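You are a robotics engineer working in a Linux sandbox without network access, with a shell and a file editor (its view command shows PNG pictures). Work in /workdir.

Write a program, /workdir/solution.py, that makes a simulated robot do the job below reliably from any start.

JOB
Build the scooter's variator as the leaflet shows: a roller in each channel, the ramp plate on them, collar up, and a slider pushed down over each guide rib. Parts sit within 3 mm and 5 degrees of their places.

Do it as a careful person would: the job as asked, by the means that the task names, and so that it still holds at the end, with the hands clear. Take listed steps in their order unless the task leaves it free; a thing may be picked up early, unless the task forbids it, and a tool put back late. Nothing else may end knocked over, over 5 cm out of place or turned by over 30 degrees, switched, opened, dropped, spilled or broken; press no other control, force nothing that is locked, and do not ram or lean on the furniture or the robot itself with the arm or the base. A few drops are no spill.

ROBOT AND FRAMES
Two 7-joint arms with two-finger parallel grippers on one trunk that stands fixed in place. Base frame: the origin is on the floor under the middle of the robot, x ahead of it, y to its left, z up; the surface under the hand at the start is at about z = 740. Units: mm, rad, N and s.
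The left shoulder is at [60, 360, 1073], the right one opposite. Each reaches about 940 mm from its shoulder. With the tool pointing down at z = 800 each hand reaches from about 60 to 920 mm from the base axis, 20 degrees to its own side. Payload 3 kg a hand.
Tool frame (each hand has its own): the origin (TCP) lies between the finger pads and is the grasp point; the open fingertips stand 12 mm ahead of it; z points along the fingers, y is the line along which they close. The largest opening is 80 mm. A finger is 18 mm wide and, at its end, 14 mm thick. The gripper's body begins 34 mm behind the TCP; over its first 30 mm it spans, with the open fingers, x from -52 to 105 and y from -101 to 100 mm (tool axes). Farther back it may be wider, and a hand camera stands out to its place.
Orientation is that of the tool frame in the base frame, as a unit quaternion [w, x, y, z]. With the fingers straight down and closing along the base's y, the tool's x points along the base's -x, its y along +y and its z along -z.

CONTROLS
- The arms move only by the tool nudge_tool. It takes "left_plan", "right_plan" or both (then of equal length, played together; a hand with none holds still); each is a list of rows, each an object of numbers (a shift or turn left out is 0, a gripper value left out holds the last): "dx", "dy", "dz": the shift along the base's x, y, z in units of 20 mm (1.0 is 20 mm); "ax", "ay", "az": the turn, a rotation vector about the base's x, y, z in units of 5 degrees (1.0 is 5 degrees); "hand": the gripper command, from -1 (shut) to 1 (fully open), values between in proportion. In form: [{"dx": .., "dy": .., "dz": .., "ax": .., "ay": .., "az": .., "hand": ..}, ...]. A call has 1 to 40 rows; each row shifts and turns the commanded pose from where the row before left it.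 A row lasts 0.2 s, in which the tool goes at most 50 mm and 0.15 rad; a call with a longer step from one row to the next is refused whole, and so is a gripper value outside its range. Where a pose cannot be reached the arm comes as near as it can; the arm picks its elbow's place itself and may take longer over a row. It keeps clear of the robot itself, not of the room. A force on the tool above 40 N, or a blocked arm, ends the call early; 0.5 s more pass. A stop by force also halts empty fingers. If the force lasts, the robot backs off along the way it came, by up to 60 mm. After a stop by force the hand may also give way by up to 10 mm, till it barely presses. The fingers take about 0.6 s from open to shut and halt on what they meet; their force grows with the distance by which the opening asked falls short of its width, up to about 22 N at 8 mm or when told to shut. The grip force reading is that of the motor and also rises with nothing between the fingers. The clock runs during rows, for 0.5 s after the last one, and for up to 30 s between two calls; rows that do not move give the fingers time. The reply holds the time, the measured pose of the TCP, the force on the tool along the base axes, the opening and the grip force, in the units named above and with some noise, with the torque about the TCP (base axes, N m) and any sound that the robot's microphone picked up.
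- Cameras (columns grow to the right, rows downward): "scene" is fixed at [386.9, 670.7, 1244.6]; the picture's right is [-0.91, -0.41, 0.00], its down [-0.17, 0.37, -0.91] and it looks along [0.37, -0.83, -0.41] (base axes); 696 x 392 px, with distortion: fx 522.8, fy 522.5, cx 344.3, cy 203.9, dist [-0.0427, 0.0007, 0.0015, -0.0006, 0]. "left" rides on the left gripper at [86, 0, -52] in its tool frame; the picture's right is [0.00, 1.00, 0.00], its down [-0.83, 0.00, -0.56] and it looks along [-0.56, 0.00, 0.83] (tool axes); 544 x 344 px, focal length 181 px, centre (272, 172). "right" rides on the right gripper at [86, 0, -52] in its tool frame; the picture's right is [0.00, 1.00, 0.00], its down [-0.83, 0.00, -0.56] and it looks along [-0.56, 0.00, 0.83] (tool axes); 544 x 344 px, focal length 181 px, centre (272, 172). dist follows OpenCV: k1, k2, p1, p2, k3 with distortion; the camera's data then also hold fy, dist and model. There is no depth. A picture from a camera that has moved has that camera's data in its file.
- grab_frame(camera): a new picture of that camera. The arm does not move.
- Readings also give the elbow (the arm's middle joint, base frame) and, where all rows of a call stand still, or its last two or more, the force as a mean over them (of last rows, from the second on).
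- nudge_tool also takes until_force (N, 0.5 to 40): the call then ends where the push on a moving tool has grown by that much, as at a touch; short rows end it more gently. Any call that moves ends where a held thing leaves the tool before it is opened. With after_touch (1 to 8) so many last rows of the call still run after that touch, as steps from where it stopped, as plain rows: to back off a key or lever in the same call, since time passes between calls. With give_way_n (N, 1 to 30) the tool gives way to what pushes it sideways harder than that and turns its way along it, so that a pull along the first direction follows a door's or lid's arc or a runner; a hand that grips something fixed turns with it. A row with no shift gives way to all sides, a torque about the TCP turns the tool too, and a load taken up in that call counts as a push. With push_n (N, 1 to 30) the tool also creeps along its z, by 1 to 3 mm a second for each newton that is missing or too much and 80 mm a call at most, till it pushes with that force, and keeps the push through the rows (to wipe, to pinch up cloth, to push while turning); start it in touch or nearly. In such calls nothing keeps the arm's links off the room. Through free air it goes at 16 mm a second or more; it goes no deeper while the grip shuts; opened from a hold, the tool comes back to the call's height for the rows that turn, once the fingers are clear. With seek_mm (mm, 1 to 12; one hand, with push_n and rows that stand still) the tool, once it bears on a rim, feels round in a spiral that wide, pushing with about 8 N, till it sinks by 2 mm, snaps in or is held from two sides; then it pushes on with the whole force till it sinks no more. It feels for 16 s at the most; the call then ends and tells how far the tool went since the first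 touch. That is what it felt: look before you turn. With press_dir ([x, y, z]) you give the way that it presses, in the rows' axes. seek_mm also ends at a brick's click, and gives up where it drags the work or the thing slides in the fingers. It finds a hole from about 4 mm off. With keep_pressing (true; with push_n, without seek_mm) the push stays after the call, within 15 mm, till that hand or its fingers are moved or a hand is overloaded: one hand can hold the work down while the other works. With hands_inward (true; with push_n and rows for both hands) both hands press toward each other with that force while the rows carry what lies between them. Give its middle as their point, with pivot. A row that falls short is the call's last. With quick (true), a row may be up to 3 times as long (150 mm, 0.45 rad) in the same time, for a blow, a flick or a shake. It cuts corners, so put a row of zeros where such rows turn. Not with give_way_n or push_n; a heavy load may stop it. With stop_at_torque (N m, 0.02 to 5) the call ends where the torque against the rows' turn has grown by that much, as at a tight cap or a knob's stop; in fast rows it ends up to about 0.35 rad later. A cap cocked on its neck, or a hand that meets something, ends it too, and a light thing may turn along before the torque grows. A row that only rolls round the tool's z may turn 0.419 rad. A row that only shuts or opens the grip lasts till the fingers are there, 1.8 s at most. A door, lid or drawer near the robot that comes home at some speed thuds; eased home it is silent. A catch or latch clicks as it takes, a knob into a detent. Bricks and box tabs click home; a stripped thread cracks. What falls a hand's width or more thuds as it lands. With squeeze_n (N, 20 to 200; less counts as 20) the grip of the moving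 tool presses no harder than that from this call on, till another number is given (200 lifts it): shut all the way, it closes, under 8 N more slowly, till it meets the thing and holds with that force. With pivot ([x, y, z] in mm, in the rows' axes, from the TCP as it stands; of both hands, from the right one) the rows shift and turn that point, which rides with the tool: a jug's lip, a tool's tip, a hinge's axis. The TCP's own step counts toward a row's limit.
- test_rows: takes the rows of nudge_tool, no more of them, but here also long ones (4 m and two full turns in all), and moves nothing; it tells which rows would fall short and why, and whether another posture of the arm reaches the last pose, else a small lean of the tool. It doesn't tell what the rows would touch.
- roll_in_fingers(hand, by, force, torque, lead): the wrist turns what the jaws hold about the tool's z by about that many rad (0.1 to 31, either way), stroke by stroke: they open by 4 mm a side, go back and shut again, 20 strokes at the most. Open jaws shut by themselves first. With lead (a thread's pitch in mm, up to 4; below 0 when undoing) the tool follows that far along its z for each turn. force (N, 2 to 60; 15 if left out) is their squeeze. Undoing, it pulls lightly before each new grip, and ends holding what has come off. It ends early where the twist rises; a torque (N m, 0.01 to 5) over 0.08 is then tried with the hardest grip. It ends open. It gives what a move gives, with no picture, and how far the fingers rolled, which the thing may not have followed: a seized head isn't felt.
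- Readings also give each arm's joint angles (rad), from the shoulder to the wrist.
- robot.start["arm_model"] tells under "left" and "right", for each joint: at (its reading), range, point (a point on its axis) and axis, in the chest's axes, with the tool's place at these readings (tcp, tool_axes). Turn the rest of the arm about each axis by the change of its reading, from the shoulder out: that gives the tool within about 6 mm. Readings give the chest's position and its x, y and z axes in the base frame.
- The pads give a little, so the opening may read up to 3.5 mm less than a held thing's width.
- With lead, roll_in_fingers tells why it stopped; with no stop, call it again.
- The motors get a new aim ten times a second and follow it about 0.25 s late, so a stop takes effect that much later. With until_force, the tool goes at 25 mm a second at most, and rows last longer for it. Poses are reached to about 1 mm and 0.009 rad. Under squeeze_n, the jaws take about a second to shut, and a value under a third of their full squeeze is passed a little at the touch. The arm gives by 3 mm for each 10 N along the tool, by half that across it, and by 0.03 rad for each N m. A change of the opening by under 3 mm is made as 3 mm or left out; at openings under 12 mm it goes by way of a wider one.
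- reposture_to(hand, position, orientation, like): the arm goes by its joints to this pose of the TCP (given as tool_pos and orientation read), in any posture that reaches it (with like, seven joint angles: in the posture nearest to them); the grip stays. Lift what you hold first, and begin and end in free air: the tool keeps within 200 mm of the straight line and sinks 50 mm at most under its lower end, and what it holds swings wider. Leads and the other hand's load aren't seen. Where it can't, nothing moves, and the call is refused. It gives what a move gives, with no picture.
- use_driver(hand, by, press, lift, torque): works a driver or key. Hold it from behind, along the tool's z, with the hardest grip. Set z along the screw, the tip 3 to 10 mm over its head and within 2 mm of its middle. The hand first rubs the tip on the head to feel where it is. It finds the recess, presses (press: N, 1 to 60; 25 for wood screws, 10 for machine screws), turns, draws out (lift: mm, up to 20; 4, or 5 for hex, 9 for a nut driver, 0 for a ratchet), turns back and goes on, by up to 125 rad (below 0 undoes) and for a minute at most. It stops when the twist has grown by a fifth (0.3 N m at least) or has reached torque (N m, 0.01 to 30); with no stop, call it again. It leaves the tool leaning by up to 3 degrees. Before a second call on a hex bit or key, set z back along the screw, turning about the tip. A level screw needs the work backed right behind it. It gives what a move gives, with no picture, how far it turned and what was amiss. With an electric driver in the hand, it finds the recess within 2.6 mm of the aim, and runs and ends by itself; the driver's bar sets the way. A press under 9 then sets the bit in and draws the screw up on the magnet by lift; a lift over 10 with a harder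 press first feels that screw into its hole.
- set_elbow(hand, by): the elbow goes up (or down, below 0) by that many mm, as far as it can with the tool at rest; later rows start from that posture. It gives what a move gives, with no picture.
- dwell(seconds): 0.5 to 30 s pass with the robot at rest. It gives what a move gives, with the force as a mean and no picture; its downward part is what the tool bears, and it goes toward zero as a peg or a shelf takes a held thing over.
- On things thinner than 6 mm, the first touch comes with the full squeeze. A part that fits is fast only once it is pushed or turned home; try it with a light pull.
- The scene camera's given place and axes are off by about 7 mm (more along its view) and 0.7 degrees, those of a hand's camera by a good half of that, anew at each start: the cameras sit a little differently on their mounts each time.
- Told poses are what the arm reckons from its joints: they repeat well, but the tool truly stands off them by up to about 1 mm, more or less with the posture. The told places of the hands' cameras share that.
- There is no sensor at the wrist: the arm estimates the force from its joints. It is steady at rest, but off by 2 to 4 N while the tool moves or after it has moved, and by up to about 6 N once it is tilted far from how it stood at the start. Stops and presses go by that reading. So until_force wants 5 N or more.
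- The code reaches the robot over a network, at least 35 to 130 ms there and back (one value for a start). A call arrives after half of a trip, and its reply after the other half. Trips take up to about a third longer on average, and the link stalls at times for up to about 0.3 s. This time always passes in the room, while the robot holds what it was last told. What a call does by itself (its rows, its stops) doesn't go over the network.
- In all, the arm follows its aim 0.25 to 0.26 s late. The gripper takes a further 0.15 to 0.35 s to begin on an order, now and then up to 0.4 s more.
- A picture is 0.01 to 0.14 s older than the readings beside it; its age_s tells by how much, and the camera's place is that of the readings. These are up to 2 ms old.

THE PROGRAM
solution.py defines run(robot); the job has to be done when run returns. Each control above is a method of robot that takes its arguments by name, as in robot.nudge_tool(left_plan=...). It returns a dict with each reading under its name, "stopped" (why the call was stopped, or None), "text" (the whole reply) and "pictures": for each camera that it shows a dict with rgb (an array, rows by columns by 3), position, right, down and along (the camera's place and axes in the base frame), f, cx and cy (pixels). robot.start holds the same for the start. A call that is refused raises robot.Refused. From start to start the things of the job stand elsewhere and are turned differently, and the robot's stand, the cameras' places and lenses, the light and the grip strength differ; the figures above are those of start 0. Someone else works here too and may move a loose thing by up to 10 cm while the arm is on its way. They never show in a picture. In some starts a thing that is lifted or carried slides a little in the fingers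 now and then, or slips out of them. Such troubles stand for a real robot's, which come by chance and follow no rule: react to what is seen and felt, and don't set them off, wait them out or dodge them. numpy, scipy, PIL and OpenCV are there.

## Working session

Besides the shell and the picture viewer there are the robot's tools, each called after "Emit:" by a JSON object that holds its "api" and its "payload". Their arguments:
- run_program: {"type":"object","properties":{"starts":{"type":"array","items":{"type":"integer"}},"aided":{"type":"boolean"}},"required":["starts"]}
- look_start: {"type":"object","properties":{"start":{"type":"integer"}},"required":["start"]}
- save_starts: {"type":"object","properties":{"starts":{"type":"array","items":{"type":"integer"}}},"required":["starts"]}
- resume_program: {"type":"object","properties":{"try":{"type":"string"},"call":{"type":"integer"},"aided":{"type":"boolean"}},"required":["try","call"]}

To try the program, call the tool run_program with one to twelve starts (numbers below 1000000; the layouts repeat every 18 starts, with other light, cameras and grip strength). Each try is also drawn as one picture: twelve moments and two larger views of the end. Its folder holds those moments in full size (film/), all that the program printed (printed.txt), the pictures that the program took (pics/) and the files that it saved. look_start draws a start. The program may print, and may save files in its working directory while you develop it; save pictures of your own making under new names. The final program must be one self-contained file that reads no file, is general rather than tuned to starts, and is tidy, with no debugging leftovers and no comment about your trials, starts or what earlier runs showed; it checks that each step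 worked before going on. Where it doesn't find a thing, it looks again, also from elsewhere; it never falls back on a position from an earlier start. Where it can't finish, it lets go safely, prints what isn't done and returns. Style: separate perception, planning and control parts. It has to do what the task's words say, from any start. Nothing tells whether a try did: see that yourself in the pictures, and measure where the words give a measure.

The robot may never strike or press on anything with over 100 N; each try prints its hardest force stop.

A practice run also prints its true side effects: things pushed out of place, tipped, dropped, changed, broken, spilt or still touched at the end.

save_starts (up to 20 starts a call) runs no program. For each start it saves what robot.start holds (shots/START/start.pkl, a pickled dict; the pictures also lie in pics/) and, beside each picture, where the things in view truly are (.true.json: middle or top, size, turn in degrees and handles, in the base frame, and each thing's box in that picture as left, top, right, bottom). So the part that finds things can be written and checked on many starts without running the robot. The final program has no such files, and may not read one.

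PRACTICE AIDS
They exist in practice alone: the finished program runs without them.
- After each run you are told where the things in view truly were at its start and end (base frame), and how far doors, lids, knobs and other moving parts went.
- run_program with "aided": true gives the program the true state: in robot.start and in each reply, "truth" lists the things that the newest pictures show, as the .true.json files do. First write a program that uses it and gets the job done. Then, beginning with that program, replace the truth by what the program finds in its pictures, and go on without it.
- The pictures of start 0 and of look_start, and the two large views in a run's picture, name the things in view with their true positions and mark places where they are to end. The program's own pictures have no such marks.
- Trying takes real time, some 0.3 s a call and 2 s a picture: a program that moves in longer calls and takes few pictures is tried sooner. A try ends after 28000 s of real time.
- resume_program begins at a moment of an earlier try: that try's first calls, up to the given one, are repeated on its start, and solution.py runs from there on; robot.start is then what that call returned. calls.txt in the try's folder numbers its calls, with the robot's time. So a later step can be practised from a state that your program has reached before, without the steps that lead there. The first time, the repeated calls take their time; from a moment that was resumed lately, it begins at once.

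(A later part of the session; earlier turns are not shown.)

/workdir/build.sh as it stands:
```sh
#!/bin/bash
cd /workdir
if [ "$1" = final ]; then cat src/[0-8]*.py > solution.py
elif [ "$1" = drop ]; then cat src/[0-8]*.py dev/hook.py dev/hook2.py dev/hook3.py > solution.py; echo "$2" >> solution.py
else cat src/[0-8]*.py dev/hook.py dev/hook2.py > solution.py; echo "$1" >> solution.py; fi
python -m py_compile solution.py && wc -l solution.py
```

```bash
cd /workdir; ./build.sh final; cp solution.py dev/final_v1.py; cat dev/sum.sh dev/ev.sh dev/chk.py; cat dev/hook.py dev/hook2.py dev/hook3.py; cat dev/lib.py
```

```text
1997 solution.py
#!/bin/bash
# very short trace of a run
for d in /workdir/runs/$1*; do echo "## $d"; cat $d/printed.txt | cut -c1-200; grep "^plan_leg\|^!!\|^\*\*\|^work_down\|^find_fallen\|^refine.*False\|^refit_pulley False\|^confirm False\|stopped" $d/trace.txt | grep -v "^!! assemble" | sed 's/plan_leg === //; s/-0\.0/0/g; s/, 0\.0/, 0/g; s/aside 0 //; s/way \[[-0. ]*\]//; s/the force on the tool changed by as much as was asked//' | cut -c1-${2:-190}; done
#!/bin/bash
# events of one run
grep "^plan_leg\|^!!\|^refit_pulley\|^work_down\|stopped\|^find_fallen\|^confirm\|^grip\|^refine.*False" /workdir/runs/$1/trace.txt | sed 's/plan_leg === //; s/-0\.0/0/g; s/, 0\.0/, 0/g; s/aside 0 //; s/way \[[-0. ]*\]//; s/the force on the tool changed by as much as was asked//' | cut -c1-${2:-200}
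from lib import *
for d in sorted(sum((glob.glob(f'/workdir/runs/{a}*') for a in sys.argv[1:]),[])):
    r=os.path.basename(d)[1:3]+'_'+d.split('start')[1]; best=None; yaws=[]
    for n in ids(r):
        T=pickle.load(open(f'{d}/view_{n:03d}.pkl','rb'))['truth']
        p=[t for t in T if t['name']=='variator pulley']; R=[t for t in T if 'roller' in t['name']]
        if p: yaws.append(p[0]['yaw']); P=p[0]
        if len(R)==6 and p: best=(n,R,P)
    n,R,P=best; out=[]
    for t in R:
        o=np.array(t['centre'])-P['centre']; a=np.degrees(np.arctan2(o[1],o[0])); ch=P['yaw']+60*round((a-P['yaw'])/60)
        out.append((round(float(np.hypot(*o[:2])),1),int(t['centre'][2]),round(float(wrapped(t['yaw']-ch,180))),t['tilt']))
    print(r,n,'/',ids(r)[-1],'pulley yaw',sorted(set(yaws)),out)


# ---- development only ----
import pickle, time, re, warnings
warnings.simplefilter("ignore")
def desc(T):
    return np.round(T[:3,3],1).tolist(),np.round(Rotation.from_matrix(T[:3,:3]).as_euler('ZYX',degrees=True),1).tolist()
class Spy:
    def __init__(s, robot):
        s._r = robot; s.start = robot.start; s.Refused = robot.Refused; s.n = 0; s.log = open('trace.txt', 'w'); s.truth = {}
    def __getattr__(s, name):
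        f = getattr(s._r, name)
        def call(**kw):
            r = f(**kw); s.n += 1
            if name in ('nudge_tool',):
                for side in SIDES:
                    if side + '_plan' in kw:
                        rows = kw[side + '_plan']
                        d = [round(20 * sum(q.get(k, 0) for q in rows), 1) for k in ('dx', 'dy', 'dz')]
                        hand = [round((q['hand'] + 1) * 40, 1) for q in rows if 'hand' in q]
                        extra = [l for l in r['text'].split('\n') if not re.match(r'(time|left|right|chest|stopped|stops)[ _:]', l)]
                        s.log.write(f"  #{s.n} t{r['time']} {side[0]} n{len(rows)} d{[float(x) for x in d]} {hand or ''} { {k: v for k, v in kw.items() if 'plan' not in k} or ''} -> {r[side + '_tool_pos']} F{r[side + '_ft_force']} gap {r[side + '_finger_gap']} {r[side + '_finger_force']} j3 {r[side + '_joint angles'][2]:.1f} {(r['stopped'] or '').split(';')[0]} {extra or ''}\n")
            if name == 'reposture_to': s.log.write(f"** reposture #{s.n} {kw['hand']} {r[kw['hand'] + '_joint angles']} {r['stopped']}\n")
            if name == 'test_rows': s.log.write(f"  #{s.n} test {r['text'][:200]}\n")
            if r.get('truth') and name == 'grab_frame': s.truth = r['truth']
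            s.log.flush()
            return r
        return call
SPY = [None]
def note(*a):
    SPY[0].log.write(' '.join(str(x) for x in a) + '\n'); SPY[0].log.flush()
_look = Arm.look
def _spy_look(self):
    v = _look(self)
    n = SPY[0].n
    pickle.dump(dict(png=cv2.imencode('.png', v.rgb)[1], f=v.focal, cx=v.centre[0], cy=v.centre[1], tool=v.tool, gap=v.gap, mount=v.mount, side=self.side, truth=SPY[0].truth), open(f'view_{n:03d}.pkl', 'wb'))
    note(f'  #{n} look', self.side, np.round(v.tool[:3,3],1), 'roll %.0f lean %.0f' % (yaw_of(v.tool @ turn('y',180)), lean_of(v.tool)), 'gap', self.gap)
    return v
Arm.look = _spy_look


def _wrap(owner,name,fmt):
    f=getattr(owner,name) if owner else globals()[name]
    def g(*a,**k):
        t=time.process_time()
        try: r=f(*a,**k)
        except Setback as e:
            note('!!',name,e); raise
        dt=time.process_time()-t
        m=fmt(r,*a,**k)
        if m: note(name,m,'(%.1fs)'%dt if dt>1.5 else '')
        return r
    if owner: setattr(owner,name,g)
    else: globals()[name]=g
def _state(sc): 
    return dict(board=sc.board,pulley=sc.pulley,loose=[(p.kind,p.pose,p.exact) for p in sc.loose],seated=sc.seated,stands=[('c' if s is CRADLE else s.corners[0],p) for s,p in sc.stands])
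_pl=plan_leg
def plan_leg(kind,sc):
    pickle.dump(_state(sc),open(f'state_{SPY[0].n:03d}.pkl','wb')); return _pl(kind,sc)
def _leg(l,kind,sc):
    return f'=== {kind} {l.side} w{l.width:.0f} aside {l.aside:.0f} from {desc(l.part.pose)} seat {l.seat} cost {l.cost:.1f} lean {lean_of(l.picking_pose):.0f}->{lean_of(l.target@l.grasp):.0f} target {np.round(l.target[:3,3])} way {np.round(l.way_out)}'
_wrap(None,'plan_leg',_leg)
_wrap(None,'calibrate_mount',lambda r,v:f'{desc(inverse(NOMINAL_MOUNT)@r[0])} {r[1]:.2f}')
_wrap(Scene,'find_loose',lambda r,s,*v:str([(p.kind[0],np.round(p.pose[:3,3]).astype(int).tolist(),int(p.exact)) for p in s.loose]))
_wrap(Scene,'refine',lambda r,s,p,v:f'{p.kind} {r} {desc(p.pose)}')
_br=Scene.bears_out
def _bo(s,k,fit,views):
    r=_br(s,k,fit,views); note('   bears_out',k,r,'sup %.2f'%fit.support,desc(fit.pose)); return r
Scene.bears_out=_bo
_fit=fit_shape; LASTFIT=[None]
def fit_shape(*a,**k):
    LASTFIT[0]=_fit(*a,**k); return LASTFIT[0]
_wrap(Scene,'refit_pulley',lambda r,s,*a:f'{r} {desc(s.pulley)} sup {LASTFIT[0].support:.2f}')
_wrap(Scene,'fit_in_seat',lambda r,s,k,n,v:f'{k} {n} {desc(inverse(s.pulley@SEATS[k][n])@r[0].pose)} sup {r[0].support:.2f} len {r[0].length:.0f} col {r[1]:.2f}')
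_wrap(Job,'grip',lambda r,s,arm,leg:f'found {desc(leg.part.pose)} held {desc(arm.load.held)} plan {desc(inverse(leg.grasp))[0]}')
def _aim(r,s,arm,leg,h):
    v=LAST[0]; k=leg.part.kind; held=arm.load.held
    f=fit_shape(SHAPES[k],v.tool@held,[v],(2,.3,2,2,6,2),frame=v.tool)
    pickle.dump(dict(held=held,kind=k,seat=leg.seat,**_state(s.scene)),open(f'held_{SPY[0].n:03d}.pkl','wb'))
    return f'in hand {desc(inverse(v.tool)@f.pose@inverse(held)@shift(*held[:3,3]))} vs {desc(held)[0]} sup {f.support:.2f}'
_wrap(Job,'aim_at_seat',_aim)
_wrap(Job,'work_down',lambda r,s,arm,home,t:f'{r} {(arm.pose-home)[:3,3].round(1)}')
_wrap(Scene,'confirm',lambda r,s,p,v:f'{r} {desc(p.pose)} sup {LASTFIT[0].support:.2f}')
for _n in ('assemble','inspect','take_stock'): _wrap(Job,_n,lambda r,*a:'done')
LAST=[None]
_wrap(Arm,'look',lambda r,s:LAST.__setitem__(0,r))
_wrap(Scene,'find_fallen',lambda r,s,k,v:f'{k} {[desc(p.pose) for p in s.loose if s.in_pulley(p)]}')
MOST_IN_A_ROW=5
_run=run
def run(robot):
    SPY[0]=Spy(robot); t=time.time()
    _run(SPY[0])
    print('calls',SPY[0].n,'real %.0f'%(time.time()-t),'cpu %.0f'%time.process_time())


# ---- development only: lets parts fall on purpose, to practise the recovery ----
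_follow=Arm.follow
JOB=[None]
_init=Job.__init__
def _jinit(s,r): _init(s,r); JOB[0]=s
Job.__init__=_jinit
SEATING=[False]
_aim2=Job.aim_at_seat
def _daim(s,*a):
    SEATING[0]=True
    try: return _aim2(s,*a)
    finally: SEATING[0]=False
Job.aim_at_seat=_daim
def _dfollow(self,path,goal,gap=None,**k):
    if self.load and SEATING[0] and DROPS.get(self.load.kind):
        k=self.load.kind; d=DROPS[k].pop(0)
        if d is None: return _follow(self,path,goal,gap)
        self.aim=self.pose
        rows=self.rows_through(path[:1],20.0); p=self.aim[:3,3].copy()
        more=self.rows_through(path[1:],LOADED_STEP)
        at=p+20*np.cumsum([[r.get(a,0) for a in ('dx','dy','dz')] for r in more],0)
        i=int(np.abs(np.hypot(*(at-goal[:3,3])[:,:2].T)-d).argmin())
        more=more[:i+1]+[{},dict(hand=float((self.gap+8)/40-1)),{},{}]; self.load=None
        self.play(rows+more+[{}]); self.aim=self.pose
        note('** dropped',k,'about',np.round(at[i]))
        raise Setback('dropped on purpose')
    return _follow(self,path,goal,gap,**k)
Arm.follow=_dfollow
def _truth(r,s):
    return 'truth '+str([(t['name'].split()[-1 if 'roller' not in t['name'] else 0][0],[int(x) for x in t['centre']]) for t in SPY[0].truth if 'centre' in t and 'variator' not in t['name']])+' loose '+str([(p.kind[0],np.round(p.pose[:3,3]).astype(int).tolist()) for p in s.scene.loose])+' seated '+str(len(s.scene.seated))
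_wrap(Job,'take_stock',_truth)
_assemble=Job.assemble
def _dassemble(s):
    try: return _assemble(s)
    except Setback as e:
        if 'to be had' in str(e) or 'no way' in str(e): print('gave up:',e); return
        raise
Job.assemble=_dassemble
_fp=find_pulley
def find_pulley(overview,board):
    try: return _fp(overview,board)
    except Setback:
        place=apply(board,(0,25,0))
        guesses=[shift(*place)@turn('z',yaw) for yaw in range(0,120,8)]
        fits=[fit_shape(PULLEY,g,overview.views,(3,3,2,FIXED,FIXED,5),(5,4,3,2,1.5),[(PLATE,g@SEATS['plate'][0])]) for g in guesses]
        return max(fits,key=lambda f:f.support).pose
_explore=Job.explore
def _dexplore(s):
    v=_explore(s); s.inspect()
    if ('plate',0) in s.scene.seated:
        for n in range(6): s.scene.seated['roller',n]=ROLLER_SEATS[n]
    return v
Job.explore=_dexplore
import os; os.environ["OMP_NUM_THREADS"]=os.environ["OPENBLAS_NUM_THREADS"]="1"
import glob,pickle,os,sys,json
_src=''.join(open(f).read() for f in sorted(glob.glob('/workdir/src/[0-8]*.py')))
open('/tmp/_all.py','w').write(_src)
exec(compile(_src,'/tmp/_all.py','exec'))
from mont import mont
def oldview(run,n,mount=None):
    p=pickle.load(open(f'/workdir/runs/{run}/snap_{n}.pkl','rb'))
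    C=np.eye(4); C[:3,:3]=Rotation.from_matrix(np.stack([p['right'],p['down'],p['along']],1)).as_matrix()
    T=moved_to(C@inverse(NOMINAL_MOUNT),p['pose'][0])
    return View(p,T,p['gap'],NOMINAL_MOUNT if mount is None else mount)
def show(view,things=(),box=None,s=3,gamma=.7,pad=15,label=None,blockers=(),size=None):
    pts=[seen_edges(view,sh,po,blockers if sh is not view.fingers else None)[1] for sh,po in things]
    al=np.vstack(pts) if pts else np.zeros((0,2))
    if box is None: box=np.r_[np.maximum(al.min(0)-pad,0),al.max(0)+pad].astype(int) if len(al) else [0,0,544,344]
    box=np.array(box)
    im=view.rgb[box[1]:box[3],box[0]:box[2],::-1]
    if size: s=size/max(im.shape[:2])
    im=cv2.resize((255*(im/255.)**gamma).astype(np.uint8),None,fx=s,fy=s,interpolation=cv2.INTER_CUBIC)
    for a in al: cv2.circle(im,tuple(((a-box[:2])*s).astype(int)),1,(0,0,255),-1)
    if label: cv2.putText(im,str(label),(3,14),0,0.5,(0,255,255),1)
    return im
def ortho(view,c,half,s,gamma=0.7,U=(0,-1,0),V=(-1,0,0),grid=5):
    n=int(2*half*s); g=(np.arange(n)+.5)/s-half
    X=np.array(c,float)+g[None,:,None]*np.array(U)+g[:,None,None]*np.array(V)
    im=sample(view.rgb[:,:,::-1].copy(),view.project(X),cv2.INTER_CUBIC)
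    im=(255*(im/255.)**gamma).astype(np.uint8)
    for a in np.arange(-(half//grid)*grid,half+1,grid):
        for b in np.arange(-(half//grid)*grid,half+1,grid):
            cv2.circle(im,(int((a+half)*s),int((b+half)*s)),1,(0,0,255),-1)
    return im
def desc(T):
    return np.round(T[:3,3],2).tolist(),np.round(Rotation.from_matrix(T[:3,:3]).as_euler('ZYX',degrees=True),1).tolist()
def rundir(r):
    a=str(r).split('_')
    return glob.glob(f'/workdir/runs/{int(a[0]):03d}_start'+(a[1] if len(a)>1 else '*'))[0]
def lv(r,n,mount=None):
    p=pickle.load(open(f'{rundir(r)}/view_{int(n):03d}.pkl','rb'))
    p['rgb']=cv2.imdecode(p['png'],1)
    v=View(p,p['tool'],p['gap'],p['mount'] if mount is None else mount); v.side=p['side']; v.truth=p['truth']; v.n=int(n)
    return v
def ids(r): return sorted(int(f[-7:-4]) if f[-8]=='_' else int(f[-8:-4]) for f in glob.glob(f'{rundir(r)}/view_*.pkl'))
def survey_dir(s): return f"{10 if s in (5,8) else 11 if s<10 else 12}_{s}"
def load_survey(s):
    r=survey_dir(s); truth,mounts=pickle.load(open(rundir(r)+'/state.pkl','rb'))
    V=[lv(r,n) for n in ids(r)]
    for v in V: v.mount=mounts[v.side]
    yp=max(t['centre'][1] for t in truth if 'roller' in t['name'])-205
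    return V[:8],V[8:],truth,yp
def state(r,n):
    """the scene of a run at a plan"""
    I=ids(r); V=[lv(r,i) for i in I[:8]]; M={}
    for i in I[8:]:
        v=lv(r,i); M.setdefault(v.side,v.mount)
        if len(M)==2: break
    for v in V: v.mount=M.get(v.side,v.mount)
    sc=Scene(V); st=pickle.load(open(f'{rundir(r)}/state_{n:03d}.pkl','rb'))
    sc.pulley=st['pulley']; sc.seated=st['seated']; sc.loose=[Part(*p) for p in st['loose']]
    sc.stands=[(CRADLE,p) if isinstance(s,str) else block(s,p) for s,p in st['stands']]
    return sc
def holds(part,sc,k=2):
    import time
    t=time.time(); H=sorted(tight_holds(part,sc),key=lambda l:l.cost); print(part.kind,desc(part.pose),len(H),'%.1fs'%(time.time()-t),flush=True)
    for l in H[:k]:
        T=l.picking_pose
        print('   ',l.side,'cost %.1f w %.1f aside %.1f'%(l.cost,l.width,l.aside),np.round(Rotation.from_matrix(T[:3,:3]*[-1,1,-1]).as_euler('ZYX',degrees=True)),apply(inverse(T),part.pose[:3,3]).round(1),'spare %.1f'%(spare_reach(l.side,T)),l.way_out.round(),flush=True)
    return H
```

Emit:
{"api": "run_program", "payload": {"starts": [100,101,102,103,104,105,106,107,108,109,110,111]}}

```text
start 100: the program ran to its end; ended at 1462 s after 695 calls; force stops 0; side effects: none; picture: runs/033_start100/film.png
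truly, at the start (base frame, mm): roller weight middle [799.0, 205.0, 768.0], turned -90.0 degrees; roller weight middle [799.0, 150.0, 768.0], turned -90.0 degrees; roller weight middle [799.0, 95.0, 768.0], turned -90.0 degrees; roller weight middle [719.0, 205.0, 768.0], turned -90.0 degrees; roller weight middle [719.0, 150.0, 768.0], turned -90.0 degrees; roller weight middle [719.0, 95.0, 768.0], turned -90.0 degrees; ramp plate middle [804.0, -165.0, 771.0], turned -50.0 degrees; guide slider middle [765.0, 72.0, 762.0], turned -124.0 degrees; guide slider middle [667.0, -119.0, 762.0], turned -172.0 degrees; guide slider middle [887.0, -46.0, 762.0], turned -33.0 degrees; variator pulley middle [769.0, 0.0, 799.0], turned -90.0 degrees; variator board middle [744.0, 0.0, 780.0], turned -90.0 degrees
truly, at the end (base frame, mm): ramp plate middle [769.0, -1.0, 814.0], turned -91.0 degrees; guide slider middle [787.0, -34.0, 810.0], turned -61.0 degrees; guide slider middle [789.0, 32.0, 810.0], turned 59.0 degrees; guide slider middle [730.0, 0.0, 810.0], turned 179.0 degrees
Setback: the slider slipped out of the fingers.
Setback: the slider is no longer where it was.
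Setback: the left hand was held up (stopped in row 4 (left hand): the force on the tool changed by as much as was asked; the commanded pose now lies on the row's line, as far along as the tool got).
Setback: the slider did not go over its rib.
Setback: the slider did not go down its rib.
The variator is built.

start 101: the program ran to its end; ended at 1017 s after 492 calls; force stops 0; side effects: none; picture: runs/033_start101/film.png
truly, at the start (base frame, mm): roller weight middle [799.0, 155.0, 768.0], turned -90.0 degrees; roller weight middle [799.0, 100.0, 768.0], turned -90.0 degrees; roller weight middle [799.0, 45.0, 768.0], turned -90.0 degrees; roller weight middle [719.0, 155.0, 768.0], turned -90.0 degrees; roller weight middle [719.0, 100.0, 768.0], turned -90.0 degrees; roller weight middle [719.0, 45.0, 768.0], turned -90.0 degrees; ramp plate middle [804.0, -215.0, 771.0], turned -50.0 degrees; guide slider middle [628.0, -40.0, 762.0], turned 155.0 degrees; guide slider middle [860.0, -20.0, 762.0], turned -97.0 degrees; guide slider middle [639.0, -173.0, 762.0], turned -102.0 degrees; variator pulley middle [769.0, -50.0, 799.0], turned -90.0 degrees; variator board middle [744.0, -50.0, 780.0], turned -90.0 degrees
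truly, at the end (base frame, mm): ramp plate middle [769.0, -50.0, 814.0], turned 147.0 degrees; guide slider middle [731.0, -49.0, 810.0], turned 177.0 degrees; guide slider middle [790.0, -17.0, 810.0], turned 58.0 degrees; guide slider middle [787.0, -83.0, 810.0], turned -63.0 degrees
Setback: the plate slipped out of the fingers.
Setback: the fingers did not get hold of the slider.
The variator is built.

start 102: the program ran to its end; ended at 638 s after 339 calls; force stops 0; side effects: none; picture: runs/033_start102/film.png
truly, at the start (base frame, mm): roller weight middle [799.0, 155.0, 768.0], turned -90.0 degrees; roller weight middle [799.0, 100.0, 768.0], turned -90.0 degrees; roller weight middle [799.0, 45.0, 768.0], turned -90.0 degrees; roller weight middle [719.0, 155.0, 768.0], turned -90.0 degrees; roller weight middle [719.0, 100.0, 768.0], turned -90.0 degrees; roller weight middle [719.0, 45.0, 768.0], turned -90.0 degrees; ramp plate middle [804.0, -215.0, 771.0], turned -50.0 degrees; guide slider middle [868.0, 68.0, 762.0], turned 10.0 degrees; guide slider middle [721.0, -187.0, 762.0], turned -164.0 degrees; guide slider middle [821.0, -308.0, 762.0], turned -154.0 degrees; variator pulley middle [769.0, -50.0, 799.0], turned -90.0 degrees; variator board middle [744.0, -50.0, 780.0], turned -90.0 degrees
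truly, at the end (base frame, mm): ramp plate middle [770.0, -50.0, 814.0], turned -90.0 degrees; guide slider middle [789.0, -16.0, 810.0], turned 61.0 degrees; guide slider middle [788.0, -83.0, 810.0], turned -59.0 degrees; guide slider middle [732.0, -50.0, 810.0], turned -179.0 degrees
The variator is built.

start 103: the program ran to its end; ended at 705 s after 378 calls; force stops 0; side effects: none; picture: runs/033_start103/film.png
truly, at the start (base frame, mm): roller weight middle [799.0, 105.0, 768.0], turned -90.0 degrees; roller weight middle [799.0, 50.0, 768.0], turned -90.0 degrees; roller weight middle [799.0, -5.0, 768.0], turned -90.0 degrees; roller weight middle [719.0, 105.0, 768.0], turned -90.0 degrees; roller weight middle [719.0, 50.0, 768.0], turned -90.0 degrees; roller weight middle [719.0, -5.0, 768.0], turned -90.0 degrees; ramp plate middle [804.0, -265.0, 771.0], turned -50.0 degrees; guide slider middle [622.0, 21.0, 762.0], turned -105.0 degrees; guide slider middle [631.0, -74.0, 762.0], turned 100.0 degrees; guide slider middle [909.0, -231.0, 746.0], turned -135.0 degrees; variator pulley middle [769.0, -100.0, 799.0], turned -90.0 degrees; variator board middle [744.0, -100.0, 780.0], turned -90.0 degrees
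truly, at the end (base frame, mm): roller weight middle [746.0, -87.0, 798.0], turned -29.0 degrees; roller weight middle [791.0, -87.0, 798.0], turned -149.0 degrees; ramp plate middle [769.0, -100.0, 814.0], turned -89.0 degrees; guide slider middle [788.0, -132.0, 810.0], turned -60.0 degrees; guide slider middle [730.0, -101.0, 810.0], turned -179.0 degrees; guide slider middle [787.0, -66.0, 810.0], turned 61.0 degrees
The variator is built.

start 104: the program ran to its end; ended at 758 s after 390 calls; force stops 0; side effects: none; picture: runs/033_start104/film.png
truly, at the start (base frame, mm): roller weight middle [799.0, 205.0, 768.0], turned -90.0 degrees; roller weight middle [799.0, 150.0, 768.0], turned -90.0 degrees; roller weight middle [799.0, 95.0, 768.0], turned -90.0 degrees; roller weight middle [719.0, 205.0, 768.0], turned -90.0 degrees; roller weight middle [719.0, 150.0, 768.0], turned -90.0 degrees; roller weight middle [719.0, 95.0, 768.0], turned -90.0 degrees; ramp plate middle [804.0, -165.0, 771.0], turned -50.0 degrees; guide slider middle [643.0, -150.0, 762.0], turned 60.0 degrees; guide slider middle [640.0, -199.0, 762.0], turned 47.0 degrees; guide slider middle [644.0, -263.0, 762.0], turned -60.0 degrees; variator pulley middle [769.0, 0.0, 799.0], turned -90.0 degrees
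truly, at the end (base frame, mm): ramp plate middle [770.0, 0.0, 814.0], turned -89.0 degrees; guide slider middle [788.0, 32.0, 810.0], turned 61.0 degrees; guide slider middle [731.0, -1.0, 810.0], turned -180.0 degrees; guide slider middle [789.0, -33.0, 810.0], turned -60.0 degrees
Setback: the slider is no longer where it was.
The variator is built.

start 105: the program ran to its end; ended at 597 s after 331 calls; force stops 0; side effects: none; picture: runs/033_start105/film.png
truly, at the start (base frame, mm): roller weight middle [799.0, 55.0, 768.0], turned -90.0 degrees; roller weight middle [799.0, 0.0, 768.0], turned -90.0 degrees; roller weight middle [799.0, -55.0, 768.0], turned -90.0 degrees; roller weight middle [719.0, 55.0, 768.0], turned -90.0 degrees; roller weight middle [719.0, 0.0, 768.0], turned -90.0 degrees; roller weight middle [719.0, -55.0, 768.0], turned -90.0 degrees; ramp plate middle [804.0, -315.0, 771.0], turned -50.0 degrees; guide slider middle [686.0, -103.0, 762.0], turned -46.0 degrees; guide slider middle [662.0, -164.0, 762.0], turned 121.0 degrees; guide slider middle [632.0, -332.0, 762.0], turned -29.0 degrees; variator pulley middle [769.0, -150.0, 799.0], turned -90.0 degrees; variator board middle [744.0, -150.0, 780.0], turned -90.0 degrees
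truly, at the end (base frame, mm): roller weight middle [792.0, -138.0, 798.0], turned -150.0 degrees; roller weight middle [746.0, -137.0, 798.0], turned -30.0 degrees; ramp plate middle [769.0, -150.0, 814.0], turned 29.0 degrees; guide slider middle [787.0, -184.0, 810.0], turned -60.0 degrees; guide slider middle [730.0, -150.0, 810.0], turned 180.0 degrees; guide slider middle [788.0, -118.0, 810.0], turned 60.0 degrees; variator pulley middle [769.0, -150.0, 799.0], turned -90.0 degrees
The variator is built.

start 106: the program ran to its end; ended at 1366 s after 620 calls; force stops 0; side effects: none; picture: runs/033_start106/film.png
truly, at the start (base frame, mm): roller weight middle [799.0, 255.0, 768.0], turned -90.0 degrees; roller weight middle [799.0, 200.0, 768.0], turned -90.0 degrees; roller weight middle [799.0, 145.0, 768.0], turned -90.0 degrees; roller weight middle [719.0, 255.0, 768.0], turned -90.0 degrees; roller weight middle [719.0, 200.0, 768.0], turned -90.0 degrees; roller weight middle [719.0, 145.0, 768.0], turned -90.0 degrees; ramp plate middle [804.0, -115.0, 771.0], turned -50.0 degrees; guide slider middle [869.0, 41.0, 762.0], turned -125.0 degrees; guide slider middle [825.0, -207.0, 762.0], turned 69.0 degrees; guide slider middle [599.0, -55.0, 762.0], turned -27.0 degrees; variator pulley middle [769.0, 50.0, 799.0], turned -90.0 degrees; variator board middle [744.0, 50.0, 780.0], turned -90.0 degrees
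truly, at the end (base frame, mm): ramp plate middle [769.0, 49.0, 814.0], turned -90.0 degrees; guide slider middle [869.0, 41.0, 762.0], turned -125.0 degrees; guide slider middle [730.0, 49.0, 810.0], turned -180.0 degrees; guide slider middle [788.0, 81.0, 810.0], turned 60.0 degrees
Setback: the slider is no longer where it was.
Setback: the slider is no longer where it was.
Setback: the fingers did not get hold of the slider.
Setback: the slider is no longer where it was.
Setback: the slider is no longer where it was.
Setback: the slider is no longer where it was.
Setback: the slider is no longer where it was.
Setback: the slider is no longer where it was.
Setback: the slider is no longer where it was.
Not done; these are not in their places: 1 of 3 slider(s).

start 107: the program ran to its end; ended at 1167 s after 597 calls; force stops 0; side effects: none; picture: runs/033_start107/film.png
truly, at the start (base frame, mm): roller weight middle [799.0, 155.0, 768.0], turned -90.0 degrees; roller weight middle [799.0, 100.0, 768.0], turned -90.0 degrees; roller weight middle [799.0, 45.0, 768.0], turned -90.0 degrees; roller weight middle [719.0, 155.0, 768.0], turned -90.0 degrees; roller weight middle [719.0, 100.0, 768.0], turned -90.0 degrees; roller weight middle [719.0, 45.0, 768.0], turned -90.0 degrees; ramp plate middle [804.0, -215.0, 771.0], turned -50.0 degrees; guide slider middle [601.0, -79.0, 762.0], turned 143.0 degrees; guide slider middle [639.0, -17.0, 762.0], turned 66.0 degrees; guide slider middle [586.0, 21.0, 748.0], turned 176.0 degrees; variator pulley middle [769.0, -50.0, 799.0], turned -90.0 degrees
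truly, at the end (base frame, mm): ramp plate middle [769.0, -50.0, 814.0], turned 31.0 degrees; guide slider middle [731.0, -51.0, 810.0], turned -179.0 degrees; guide slider middle [789.0, -83.0, 810.0], turned -60.0 degrees; guide slider middle [788.0, -16.0, 810.0], turned 61.0 degrees
Setback: the slider slipped out of the fingers.
Setback: the slider slipped out of the fingers.
Setback: the slider slipped out of the fingers.
The variator is built.

start 108: the program ran to its end; ended at 895 s after 449 calls; force stops 0; side effects: none; picture: runs/033_start108/film.png
truly, at the start (base frame, mm): roller weight middle [799.0, 155.0, 768.0], turned -90.0 degrees; roller weight middle [799.0, 100.0, 768.0], turned -90.0 degrees; roller weight middle [799.0, 45.0, 768.0], turned -90.0 degrees; roller weight middle [719.0, 155.0, 768.0], turned -90.0 degrees; roller weight middle [719.0, 100.0, 768.0], turned -90.0 degrees; roller weight middle [719.0, 45.0, 768.0], turned -90.0 degrees; ramp plate middle [804.0, -215.0, 771.0], turned -50.0 degrees; guide slider middle [762.0, 84.0, 762.0], turned 179.0 degrees; guide slider middle [860.0, -117.0, 762.0], turned 4.0 degrees; guide slider middle [620.0, -4.0, 762.0], turned -111.0 degrees; variator pulley middle [769.0, -50.0, 799.0], turned -90.0 degrees; variator board middle [744.0, -50.0, 780.0], turned -90.0 degrees
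truly, at the end (base frame, mm): ramp plate middle [769.0, -50.0, 814.0], turned 149.0 degrees; guide slider middle [789.0, -17.0, 810.0], turned 59.0 degrees; guide slider middle [787.0, -83.0, 810.0], turned -62.0 degrees; guide slider middle [732.0, -49.0, 810.0], turned 179.0 degrees
Setback: the plate did not go down onto the rollers.
Setback: the slider slipped out of the fingers.
The variator is built.

start 109: the program ran to its end; ended at 636 s after 328 calls; force stops 0; side effects: none; picture: runs/033_start109/film.png
truly, at the start (base frame, mm): roller weight middle [799.0, 205.0, 768.0], turned -90.0 degrees; roller weight middle [799.0, 150.0, 768.0], turned -90.0 degrees; roller weight middle [799.0, 95.0, 768.0], turned -90.0 degrees; roller weight middle [719.0, 205.0, 768.0], turned -90.0 degrees; roller weight middle [719.0, 150.0, 768.0], turned -90.0 degrees; roller weight middle [719.0, 95.0, 768.0], turned -90.0 degrees; ramp plate middle [804.0, -165.0, 771.0], turned -50.0 degrees; guide slider middle [887.0, 160.0, 762.0], turned -137.0 degrees; guide slider middle [635.0, -151.0, 762.0], turned -41.0 degrees; guide slider middle [693.0, -251.0, 762.0], turned -14.0 degrees; variator pulley middle [769.0, 0.0, 799.0], turned -90.0 degrees; variator board middle [744.0, 0.0, 780.0], turned -90.0 degrees
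truly, at the end (base frame, mm): ramp plate middle [769.0, 0.0, 814.0], turned -90.0 degrees; guide slider middle [788.0, 33.0, 810.0], turned 60.0 degrees; guide slider middle [730.0, 0.0, 810.0], turned -179.0 degrees; guide slider middle [788.0, -33.0, 810.0], turned -61.0 degrees
The variator is built.

start 110: the program ran to its end; ended at 657 s after 345 calls; force stops 0; side effects: none; picture: runs/033_start110/film.png
truly, at the start (base frame, mm): roller weight middle [799.0, 155.0, 768.0], turned -90.0 degrees; roller weight middle [799.0, 100.0, 768.0], turned -90.0 degrees; roller weight middle [799.0, 45.0, 768.0], turned -90.0 degrees; roller weight middle [719.0, 155.0, 768.0], turned -90.0 degrees; roller weight middle [719.0, 100.0, 768.0], turned -90.0 degrees; roller weight middle [719.0, 45.0, 768.0], turned -90.0 degrees; ramp plate middle [804.0, -215.0, 771.0], turned -50.0 degrees; guide slider middle [799.0, -318.0, 762.0], turned -16.0 degrees; guide slider middle [760.0, 112.0, 762.0], turned -16.0 degrees; guide slider middle [659.0, -213.0, 762.0], turned -144.0 degrees; variator pulley middle [769.0, -50.0, 799.0], turned -90.0 degrees; variator board middle [744.0, -50.0, 780.0], turned -90.0 degrees
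truly, at the end (base frame, mm): ramp plate middle [769.0, -49.0, 814.0], turned 31.0 degrees; guide slider middle [787.0, -16.0, 810.0], turned 61.0 degrees; guide slider middle [730.0, -51.0, 810.0], turned -179.0 degrees; guide slider middle [789.0, -82.0, 810.0], turned -59.0 degrees
The variator is built.

start 111: the program ran to its end; ended at 613 s after 331 calls; force stops 0; side effects: none; picture: runs/033_start111/film.png
truly, at the start (base frame, mm): roller weight middle [799.0, 155.0, 768.0], turned -90.0 degrees; roller weight middle [799.0, 100.0, 768.0], turned -90.0 degrees; roller weight middle [799.0, 45.0, 768.0], turned -90.0 degrees; roller weight middle [719.0, 155.0, 768.0], turned -90.0 degrees; roller weight middle [719.0, 100.0, 768.0], turned -90.0 degrees; roller weight middle [719.0, 45.0, 768.0], turned -90.0 degrees; ramp plate middle [804.0, -215.0, 771.0], turned -50.0 degrees; guide slider middle [870.0, 110.0, 762.0], turned 136.0 degrees; guide slider middle [713.0, -123.0, 762.0], turned -83.0 degrees; guide slider middle [615.0, -167.0, 762.0], turned -24.0 degrees
truly, at the end (base frame, mm): ramp plate middle [769.0, -49.0, 814.0], turned -89.0 degrees; guide slider middle [732.0, -50.0, 810.0], turned -180.0 degrees; guide slider middle [788.0, -82.0, 810.0], turned -60.0 degrees; guide slider middle [788.0, -16.0, 810.0], turned 61.0 degrees
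The variator is built.
```

```bash
cd /workdir; ls runs/033_start106 runs/033_start106/pics | head -60; ls runs/033_start106/pics | wc -l; tail -50 runs/033_start106/calls.txt | cut -c1-200
```

```text
runs/033_start106:
calls.txt
film
film.png
pics
printed.txt
solution.py

runs/033_start106/pics:
000_left.json
000_left.png
000_right.json
000_right.png
000_scene.json
000_scene.png
005_left.json
005_left.png
010_right.json
010_right.png
015_right.json
015_right.png
020_right.json
020_right.png
027_left.json
027_left.png
032_left.json
032_left.png
037_left.json
037_left.png
042_left.json
042_left.png
046_left.json
046_left.png
049_left.json
049_left.png
055_right.json
055_right.png
058_right.json
058_right.png
063_right.json
063_right.png
068_right.json
068_right.png
072_right.json
072_right.png
075_right.json
075_right.png
079_right.json
079_right.png
082_right.json
082_right.png
088_left.json
088_left.png
093_left.json
093_left.png
097_left.json
097_left.png
101_left.json
101_left.png
105_left.json
304
571 1226.8 s grab_frame
572 1228.6 s nudge_tool
573 1229.7 s dwell
574 1229.8 s grab_frame
575 1252.8 s nudge_tool
576 1254.4 s reposture_to
577 1260.0 s nudge_tool
578 1261.1 s dwell
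579 1261.2 s grab_frame
580 1263.8 s nudge_tool
581 1268.5 s nudge_tool
582 1270.1 s nudge_tool
583 1271.2 s dwell
584 1271.2 s grab_frame
585 1273.4 s nudge_tool
586 1274.5 s dwell
587 1274.5 s grab_frame
588 1281.3 s nudge_tool
589 1282.4 s dwell
590 1282.5 s grab_frame
591 1288.9 s nudge_tool
592 1290.0 s dwell
593 1290.1 s grab_frame
594 1296.3 s nudge_tool
595 1298.2 s reposture_to
596 1302.3 s nudge_tool
597 1303.4 s dwell
598 1303.4 s grab_frame
599 1306.1 s nudge_tool
600 1307.2 s dwell
601 1307.2 s grab_frame
602 1313.7 s nudge_tool
603 1314.8 s dwell
604 1314.8 s grab_frame
605 1317.5 s nudge_tool
606 1318.6 s dwell
607 1318.6 s grab_frame
608 1324.0 s nudge_tool
609 1325.0 s dwell
610 1325.1 s grab_frame
611 1327.0 s nudge_tool
612 1328.0 s dwell
613 1328.1 s grab_frame
614 1351.2 s nudge_tool
615 1352.8 s reposture_to
616 1358.2 s nudge_tool
617 1359.3 s dwell
618 1359.4 s grab_frame
619 1362.0 s nudge_tool
620 1366.4 s nudge_tool
```

View /workdir/runs/033_start106/film.png

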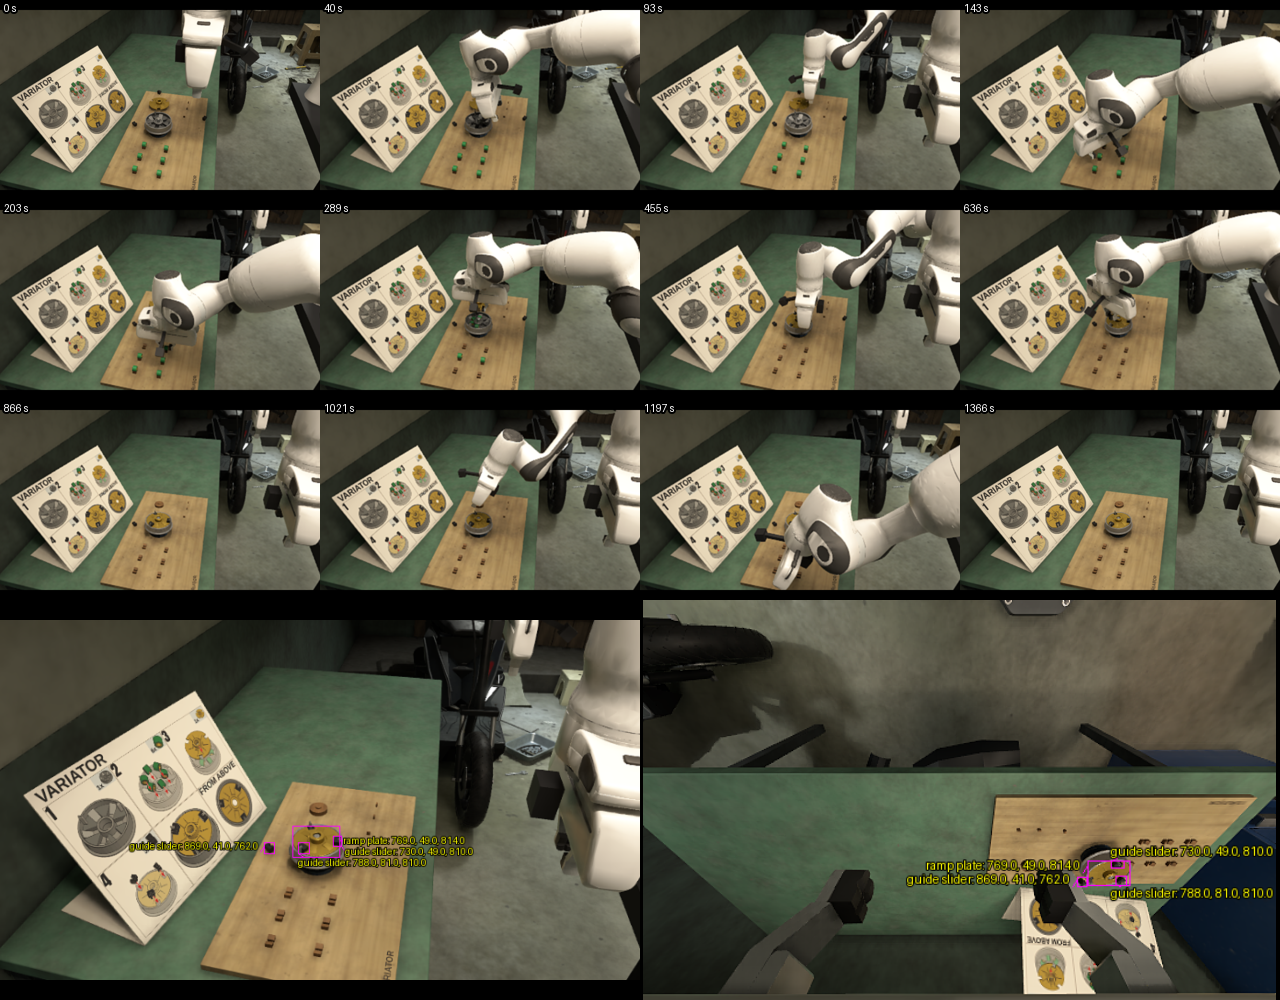

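```bash
cd /workdir; ./build.sh pass
```

```text
2091 solution.py
```

Emit:
{"api": "run_program", "payload": {"starts": [106,100,101,107,108], "aided": true}}

```text
start 106: the program ran to its end; ended at 782 s after 408 calls; force stops 0; side effects: none; picture: runs/034_start106/film.png
truly, at the start (base frame, mm): roller weight middle [799.0, 255.0, 768.0], turned -90.0 degrees; roller weight middle [799.0, 200.0, 768.0], turned -90.0 degrees; roller weight middle [799.0, 145.0, 768.0], turned -90.0 degrees; roller weight middle [719.0, 255.0, 768.0], turned -90.0 degrees; roller weight middle [719.0, 200.0, 768.0], turned -90.0 degrees; roller weight middle [719.0, 145.0, 768.0], turned -90.0 degrees; ramp plate middle [804.0, -115.0, 771.0], turned -50.0 degrees; guide slider middle [869.0, 41.0, 762.0], turned -125.0 degrees; guide slider middle [825.0, -207.0, 762.0], turned 69.0 degrees; guide slider middle [599.0, -55.0, 762.0], turned -27.0 degrees; variator pulley middle [769.0, 50.0, 799.0], turned -90.0 degrees; variator board middle [744.0, 50.0, 780.0], turned -90.0 degrees
truly, at the end (base frame, mm): ramp plate middle [769.0, 50.0, 814.0], turned -88.0 degrees; guide slider middle [789.0, 17.0, 810.0], turned -59.0 degrees; guide slider middle [730.0, 48.0, 810.0], turned -178.0 degrees; guide slider middle [787.0, 83.0, 810.0], turned 63.0 degrees
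Setback: the slider is stuck.
The variator is built.
calls 408 real 745 cpu 107

start 100: the program ran to its end; ended at 743 s after 384 calls; force stops 0; side effects: none; picture: runs/034_start100/film.png
truly, at the start (base frame, mm): roller weight middle [799.0, 205.0, 768.0], turned -90.0 degrees; roller weight middle [799.0, 150.0, 768.0], turned -90.0 degrees; roller weight middle [799.0, 95.0, 768.0], turned -90.0 degrees; roller weight middle [719.0, 205.0, 768.0], turned -90.0 degrees; roller weight middle [719.0, 150.0, 768.0], turned -90.0 degrees; roller weight middle [719.0, 95.0, 768.0], turned -90.0 degrees; ramp plate middle [804.0, -165.0, 771.0], turned -50.0 degrees; guide slider middle [765.0, 72.0, 762.0], turned -124.0 degrees; guide slider middle [667.0, -119.0, 762.0], turned -172.0 degrees; guide slider middle [887.0, -46.0, 762.0], turned -33.0 degrees; variator pulley middle [769.0, 0.0, 799.0], turned -90.0 degrees; variator board middle [744.0, 0.0, 780.0], turned -90.0 degrees
truly, at the end (base frame, mm): ramp plate middle [769.0, 0.0, 814.0], turned -90.0 degrees; guide slider middle [789.0, -33.0, 810.0], turned -60.0 degrees; guide slider middle [731.0, -1.0, 810.0], turned -180.0 degrees; guide slider middle [787.0, 33.0, 810.0], turned 60.0 degrees
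Setback: the slider slipped out of the fingers.
The variator is built.
calls 384 real 692 cpu 100

start 101: the program ran to its end; ended at 998 s after 476 calls; force stops 0; side effects: none; picture: runs/034_start101/film.png
truly, at the start (base frame, mm): roller weight middle [799.0, 155.0, 768.0], turned -90.0 degrees; roller weight middle [799.0, 100.0, 768.0], turned -90.0 degrees; roller weight middle [799.0, 45.0, 768.0], turned -90.0 degrees; roller weight middle [719.0, 155.0, 768.0], turned -90.0 degrees; roller weight middle [719.0, 100.0, 768.0], turned -90.0 degrees; roller weight middle [719.0, 45.0, 768.0], turned -90.0 degrees; ramp plate middle [804.0, -215.0, 771.0], turned -50.0 degrees; guide slider middle [628.0, -40.0, 762.0], turned 155.0 degrees; guide slider middle [860.0, -20.0, 762.0], turned -97.0 degrees; guide slider middle [639.0, -173.0, 762.0], turned -102.0 degrees; variator pulley middle [769.0, -50.0, 799.0], turned -90.0 degrees; variator board middle [744.0, -50.0, 780.0], turned -90.0 degrees
truly, at the end (base frame, mm): ramp plate middle [769.0, -50.0, 814.0], turned -89.0 degrees; guide slider middle [732.0, -51.0, 810.0], turned -179.0 degrees; guide slider middle [788.0, -16.0, 810.0], turned 61.0 degrees; guide slider middle [788.0, -82.0, 810.0], turned -60.0 degrees
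Setback: the roller slipped out of the fingers.
Setback: the fingers did not get hold of the slider.
The variator is built.
calls 476 real 916 cpu 140

start 107: the program ran to its end; ended at 722 s after 382 calls; force stops 0; side effects: none; picture: runs/034_start107/film.png
truly, at the start (base frame, mm): roller weight middle [799.0, 155.0, 768.0], turned -90.0 degrees; roller weight middle [799.0, 100.0, 768.0], turned -90.0 degrees; roller weight middle [799.0, 45.0, 768.0], turned -90.0 degrees; roller weight middle [719.0, 155.0, 768.0], turned -90.0 degrees; roller weight middle [719.0, 100.0, 768.0], turned -90.0 degrees; roller weight middle [719.0, 45.0, 768.0], turned -90.0 degrees; ramp plate middle [804.0, -215.0, 771.0], turned -50.0 degrees; guide slider middle [601.0, -79.0, 762.0], turned 143.0 degrees; guide slider middle [639.0, -17.0, 762.0], turned 66.0 degrees; guide slider middle [586.0, 21.0, 748.0], turned 176.0 degrees; variator pulley middle [769.0, -50.0, 799.0], turned -90.0 degrees
truly, at the end (base frame, mm): ramp plate middle [770.0, -50.0, 814.0], turned -90.0 degrees; guide slider middle [731.0, -50.0, 810.0], turned 180.0 degrees; guide slider middle [788.0, -83.0, 810.0], turned -60.0 degrees; guide slider middle [789.0, -17.0, 810.0], turned 60.0 degrees
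The variator is built.
calls 382 real 667 cpu 95

start 108: the program ran to its end; ended at 1065 s after 540 calls; force stops 0; side effects: none; picture: runs/034_start108/film.png
truly, at the start (base frame, mm): roller weight middle [799.0, 155.0, 768.0], turned -90.0 degrees; roller weight middle [799.0, 100.0, 768.0], turned -90.0 degrees; roller weight middle [799.0, 45.0, 768.0], turned -90.0 degrees; roller weight middle [719.0, 155.0, 768.0], turned -90.0 degrees; roller weight middle [719.0, 100.0, 768.0], turned -90.0 degrees; roller weight middle [719.0, 45.0, 768.0], turned -90.0 degrees; ramp plate middle [804.0, -215.0, 771.0], turned -50.0 degrees; guide slider middle [762.0, 84.0, 762.0], turned 179.0 degrees; guide slider middle [860.0, -117.0, 762.0], turned 4.0 degrees; guide slider middle [620.0, -4.0, 762.0], turned -111.0 degrees; variator pulley middle [769.0, -50.0, 799.0], turned -90.0 degrees; variator board middle [744.0, -50.0, 780.0], turned -90.0 degrees
truly, at the end (base frame, mm): ramp plate middle [769.0, -50.0, 814.0], turned -92.0 degrees; guide slider middle [789.0, -16.0, 810.0], turned 58.0 degrees; guide slider middle [786.0, -83.0, 810.0], turned -62.0 degrees; guide slider middle [730.0, -49.0, 810.0], turned 178.0 degrees
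Setback: the plate slipped out of the fingers.
Setback: the slider did not go over its rib.
Setback: the slider did not go over its rib.
The variator is built.
calls 540 real 965 cpu 133
```

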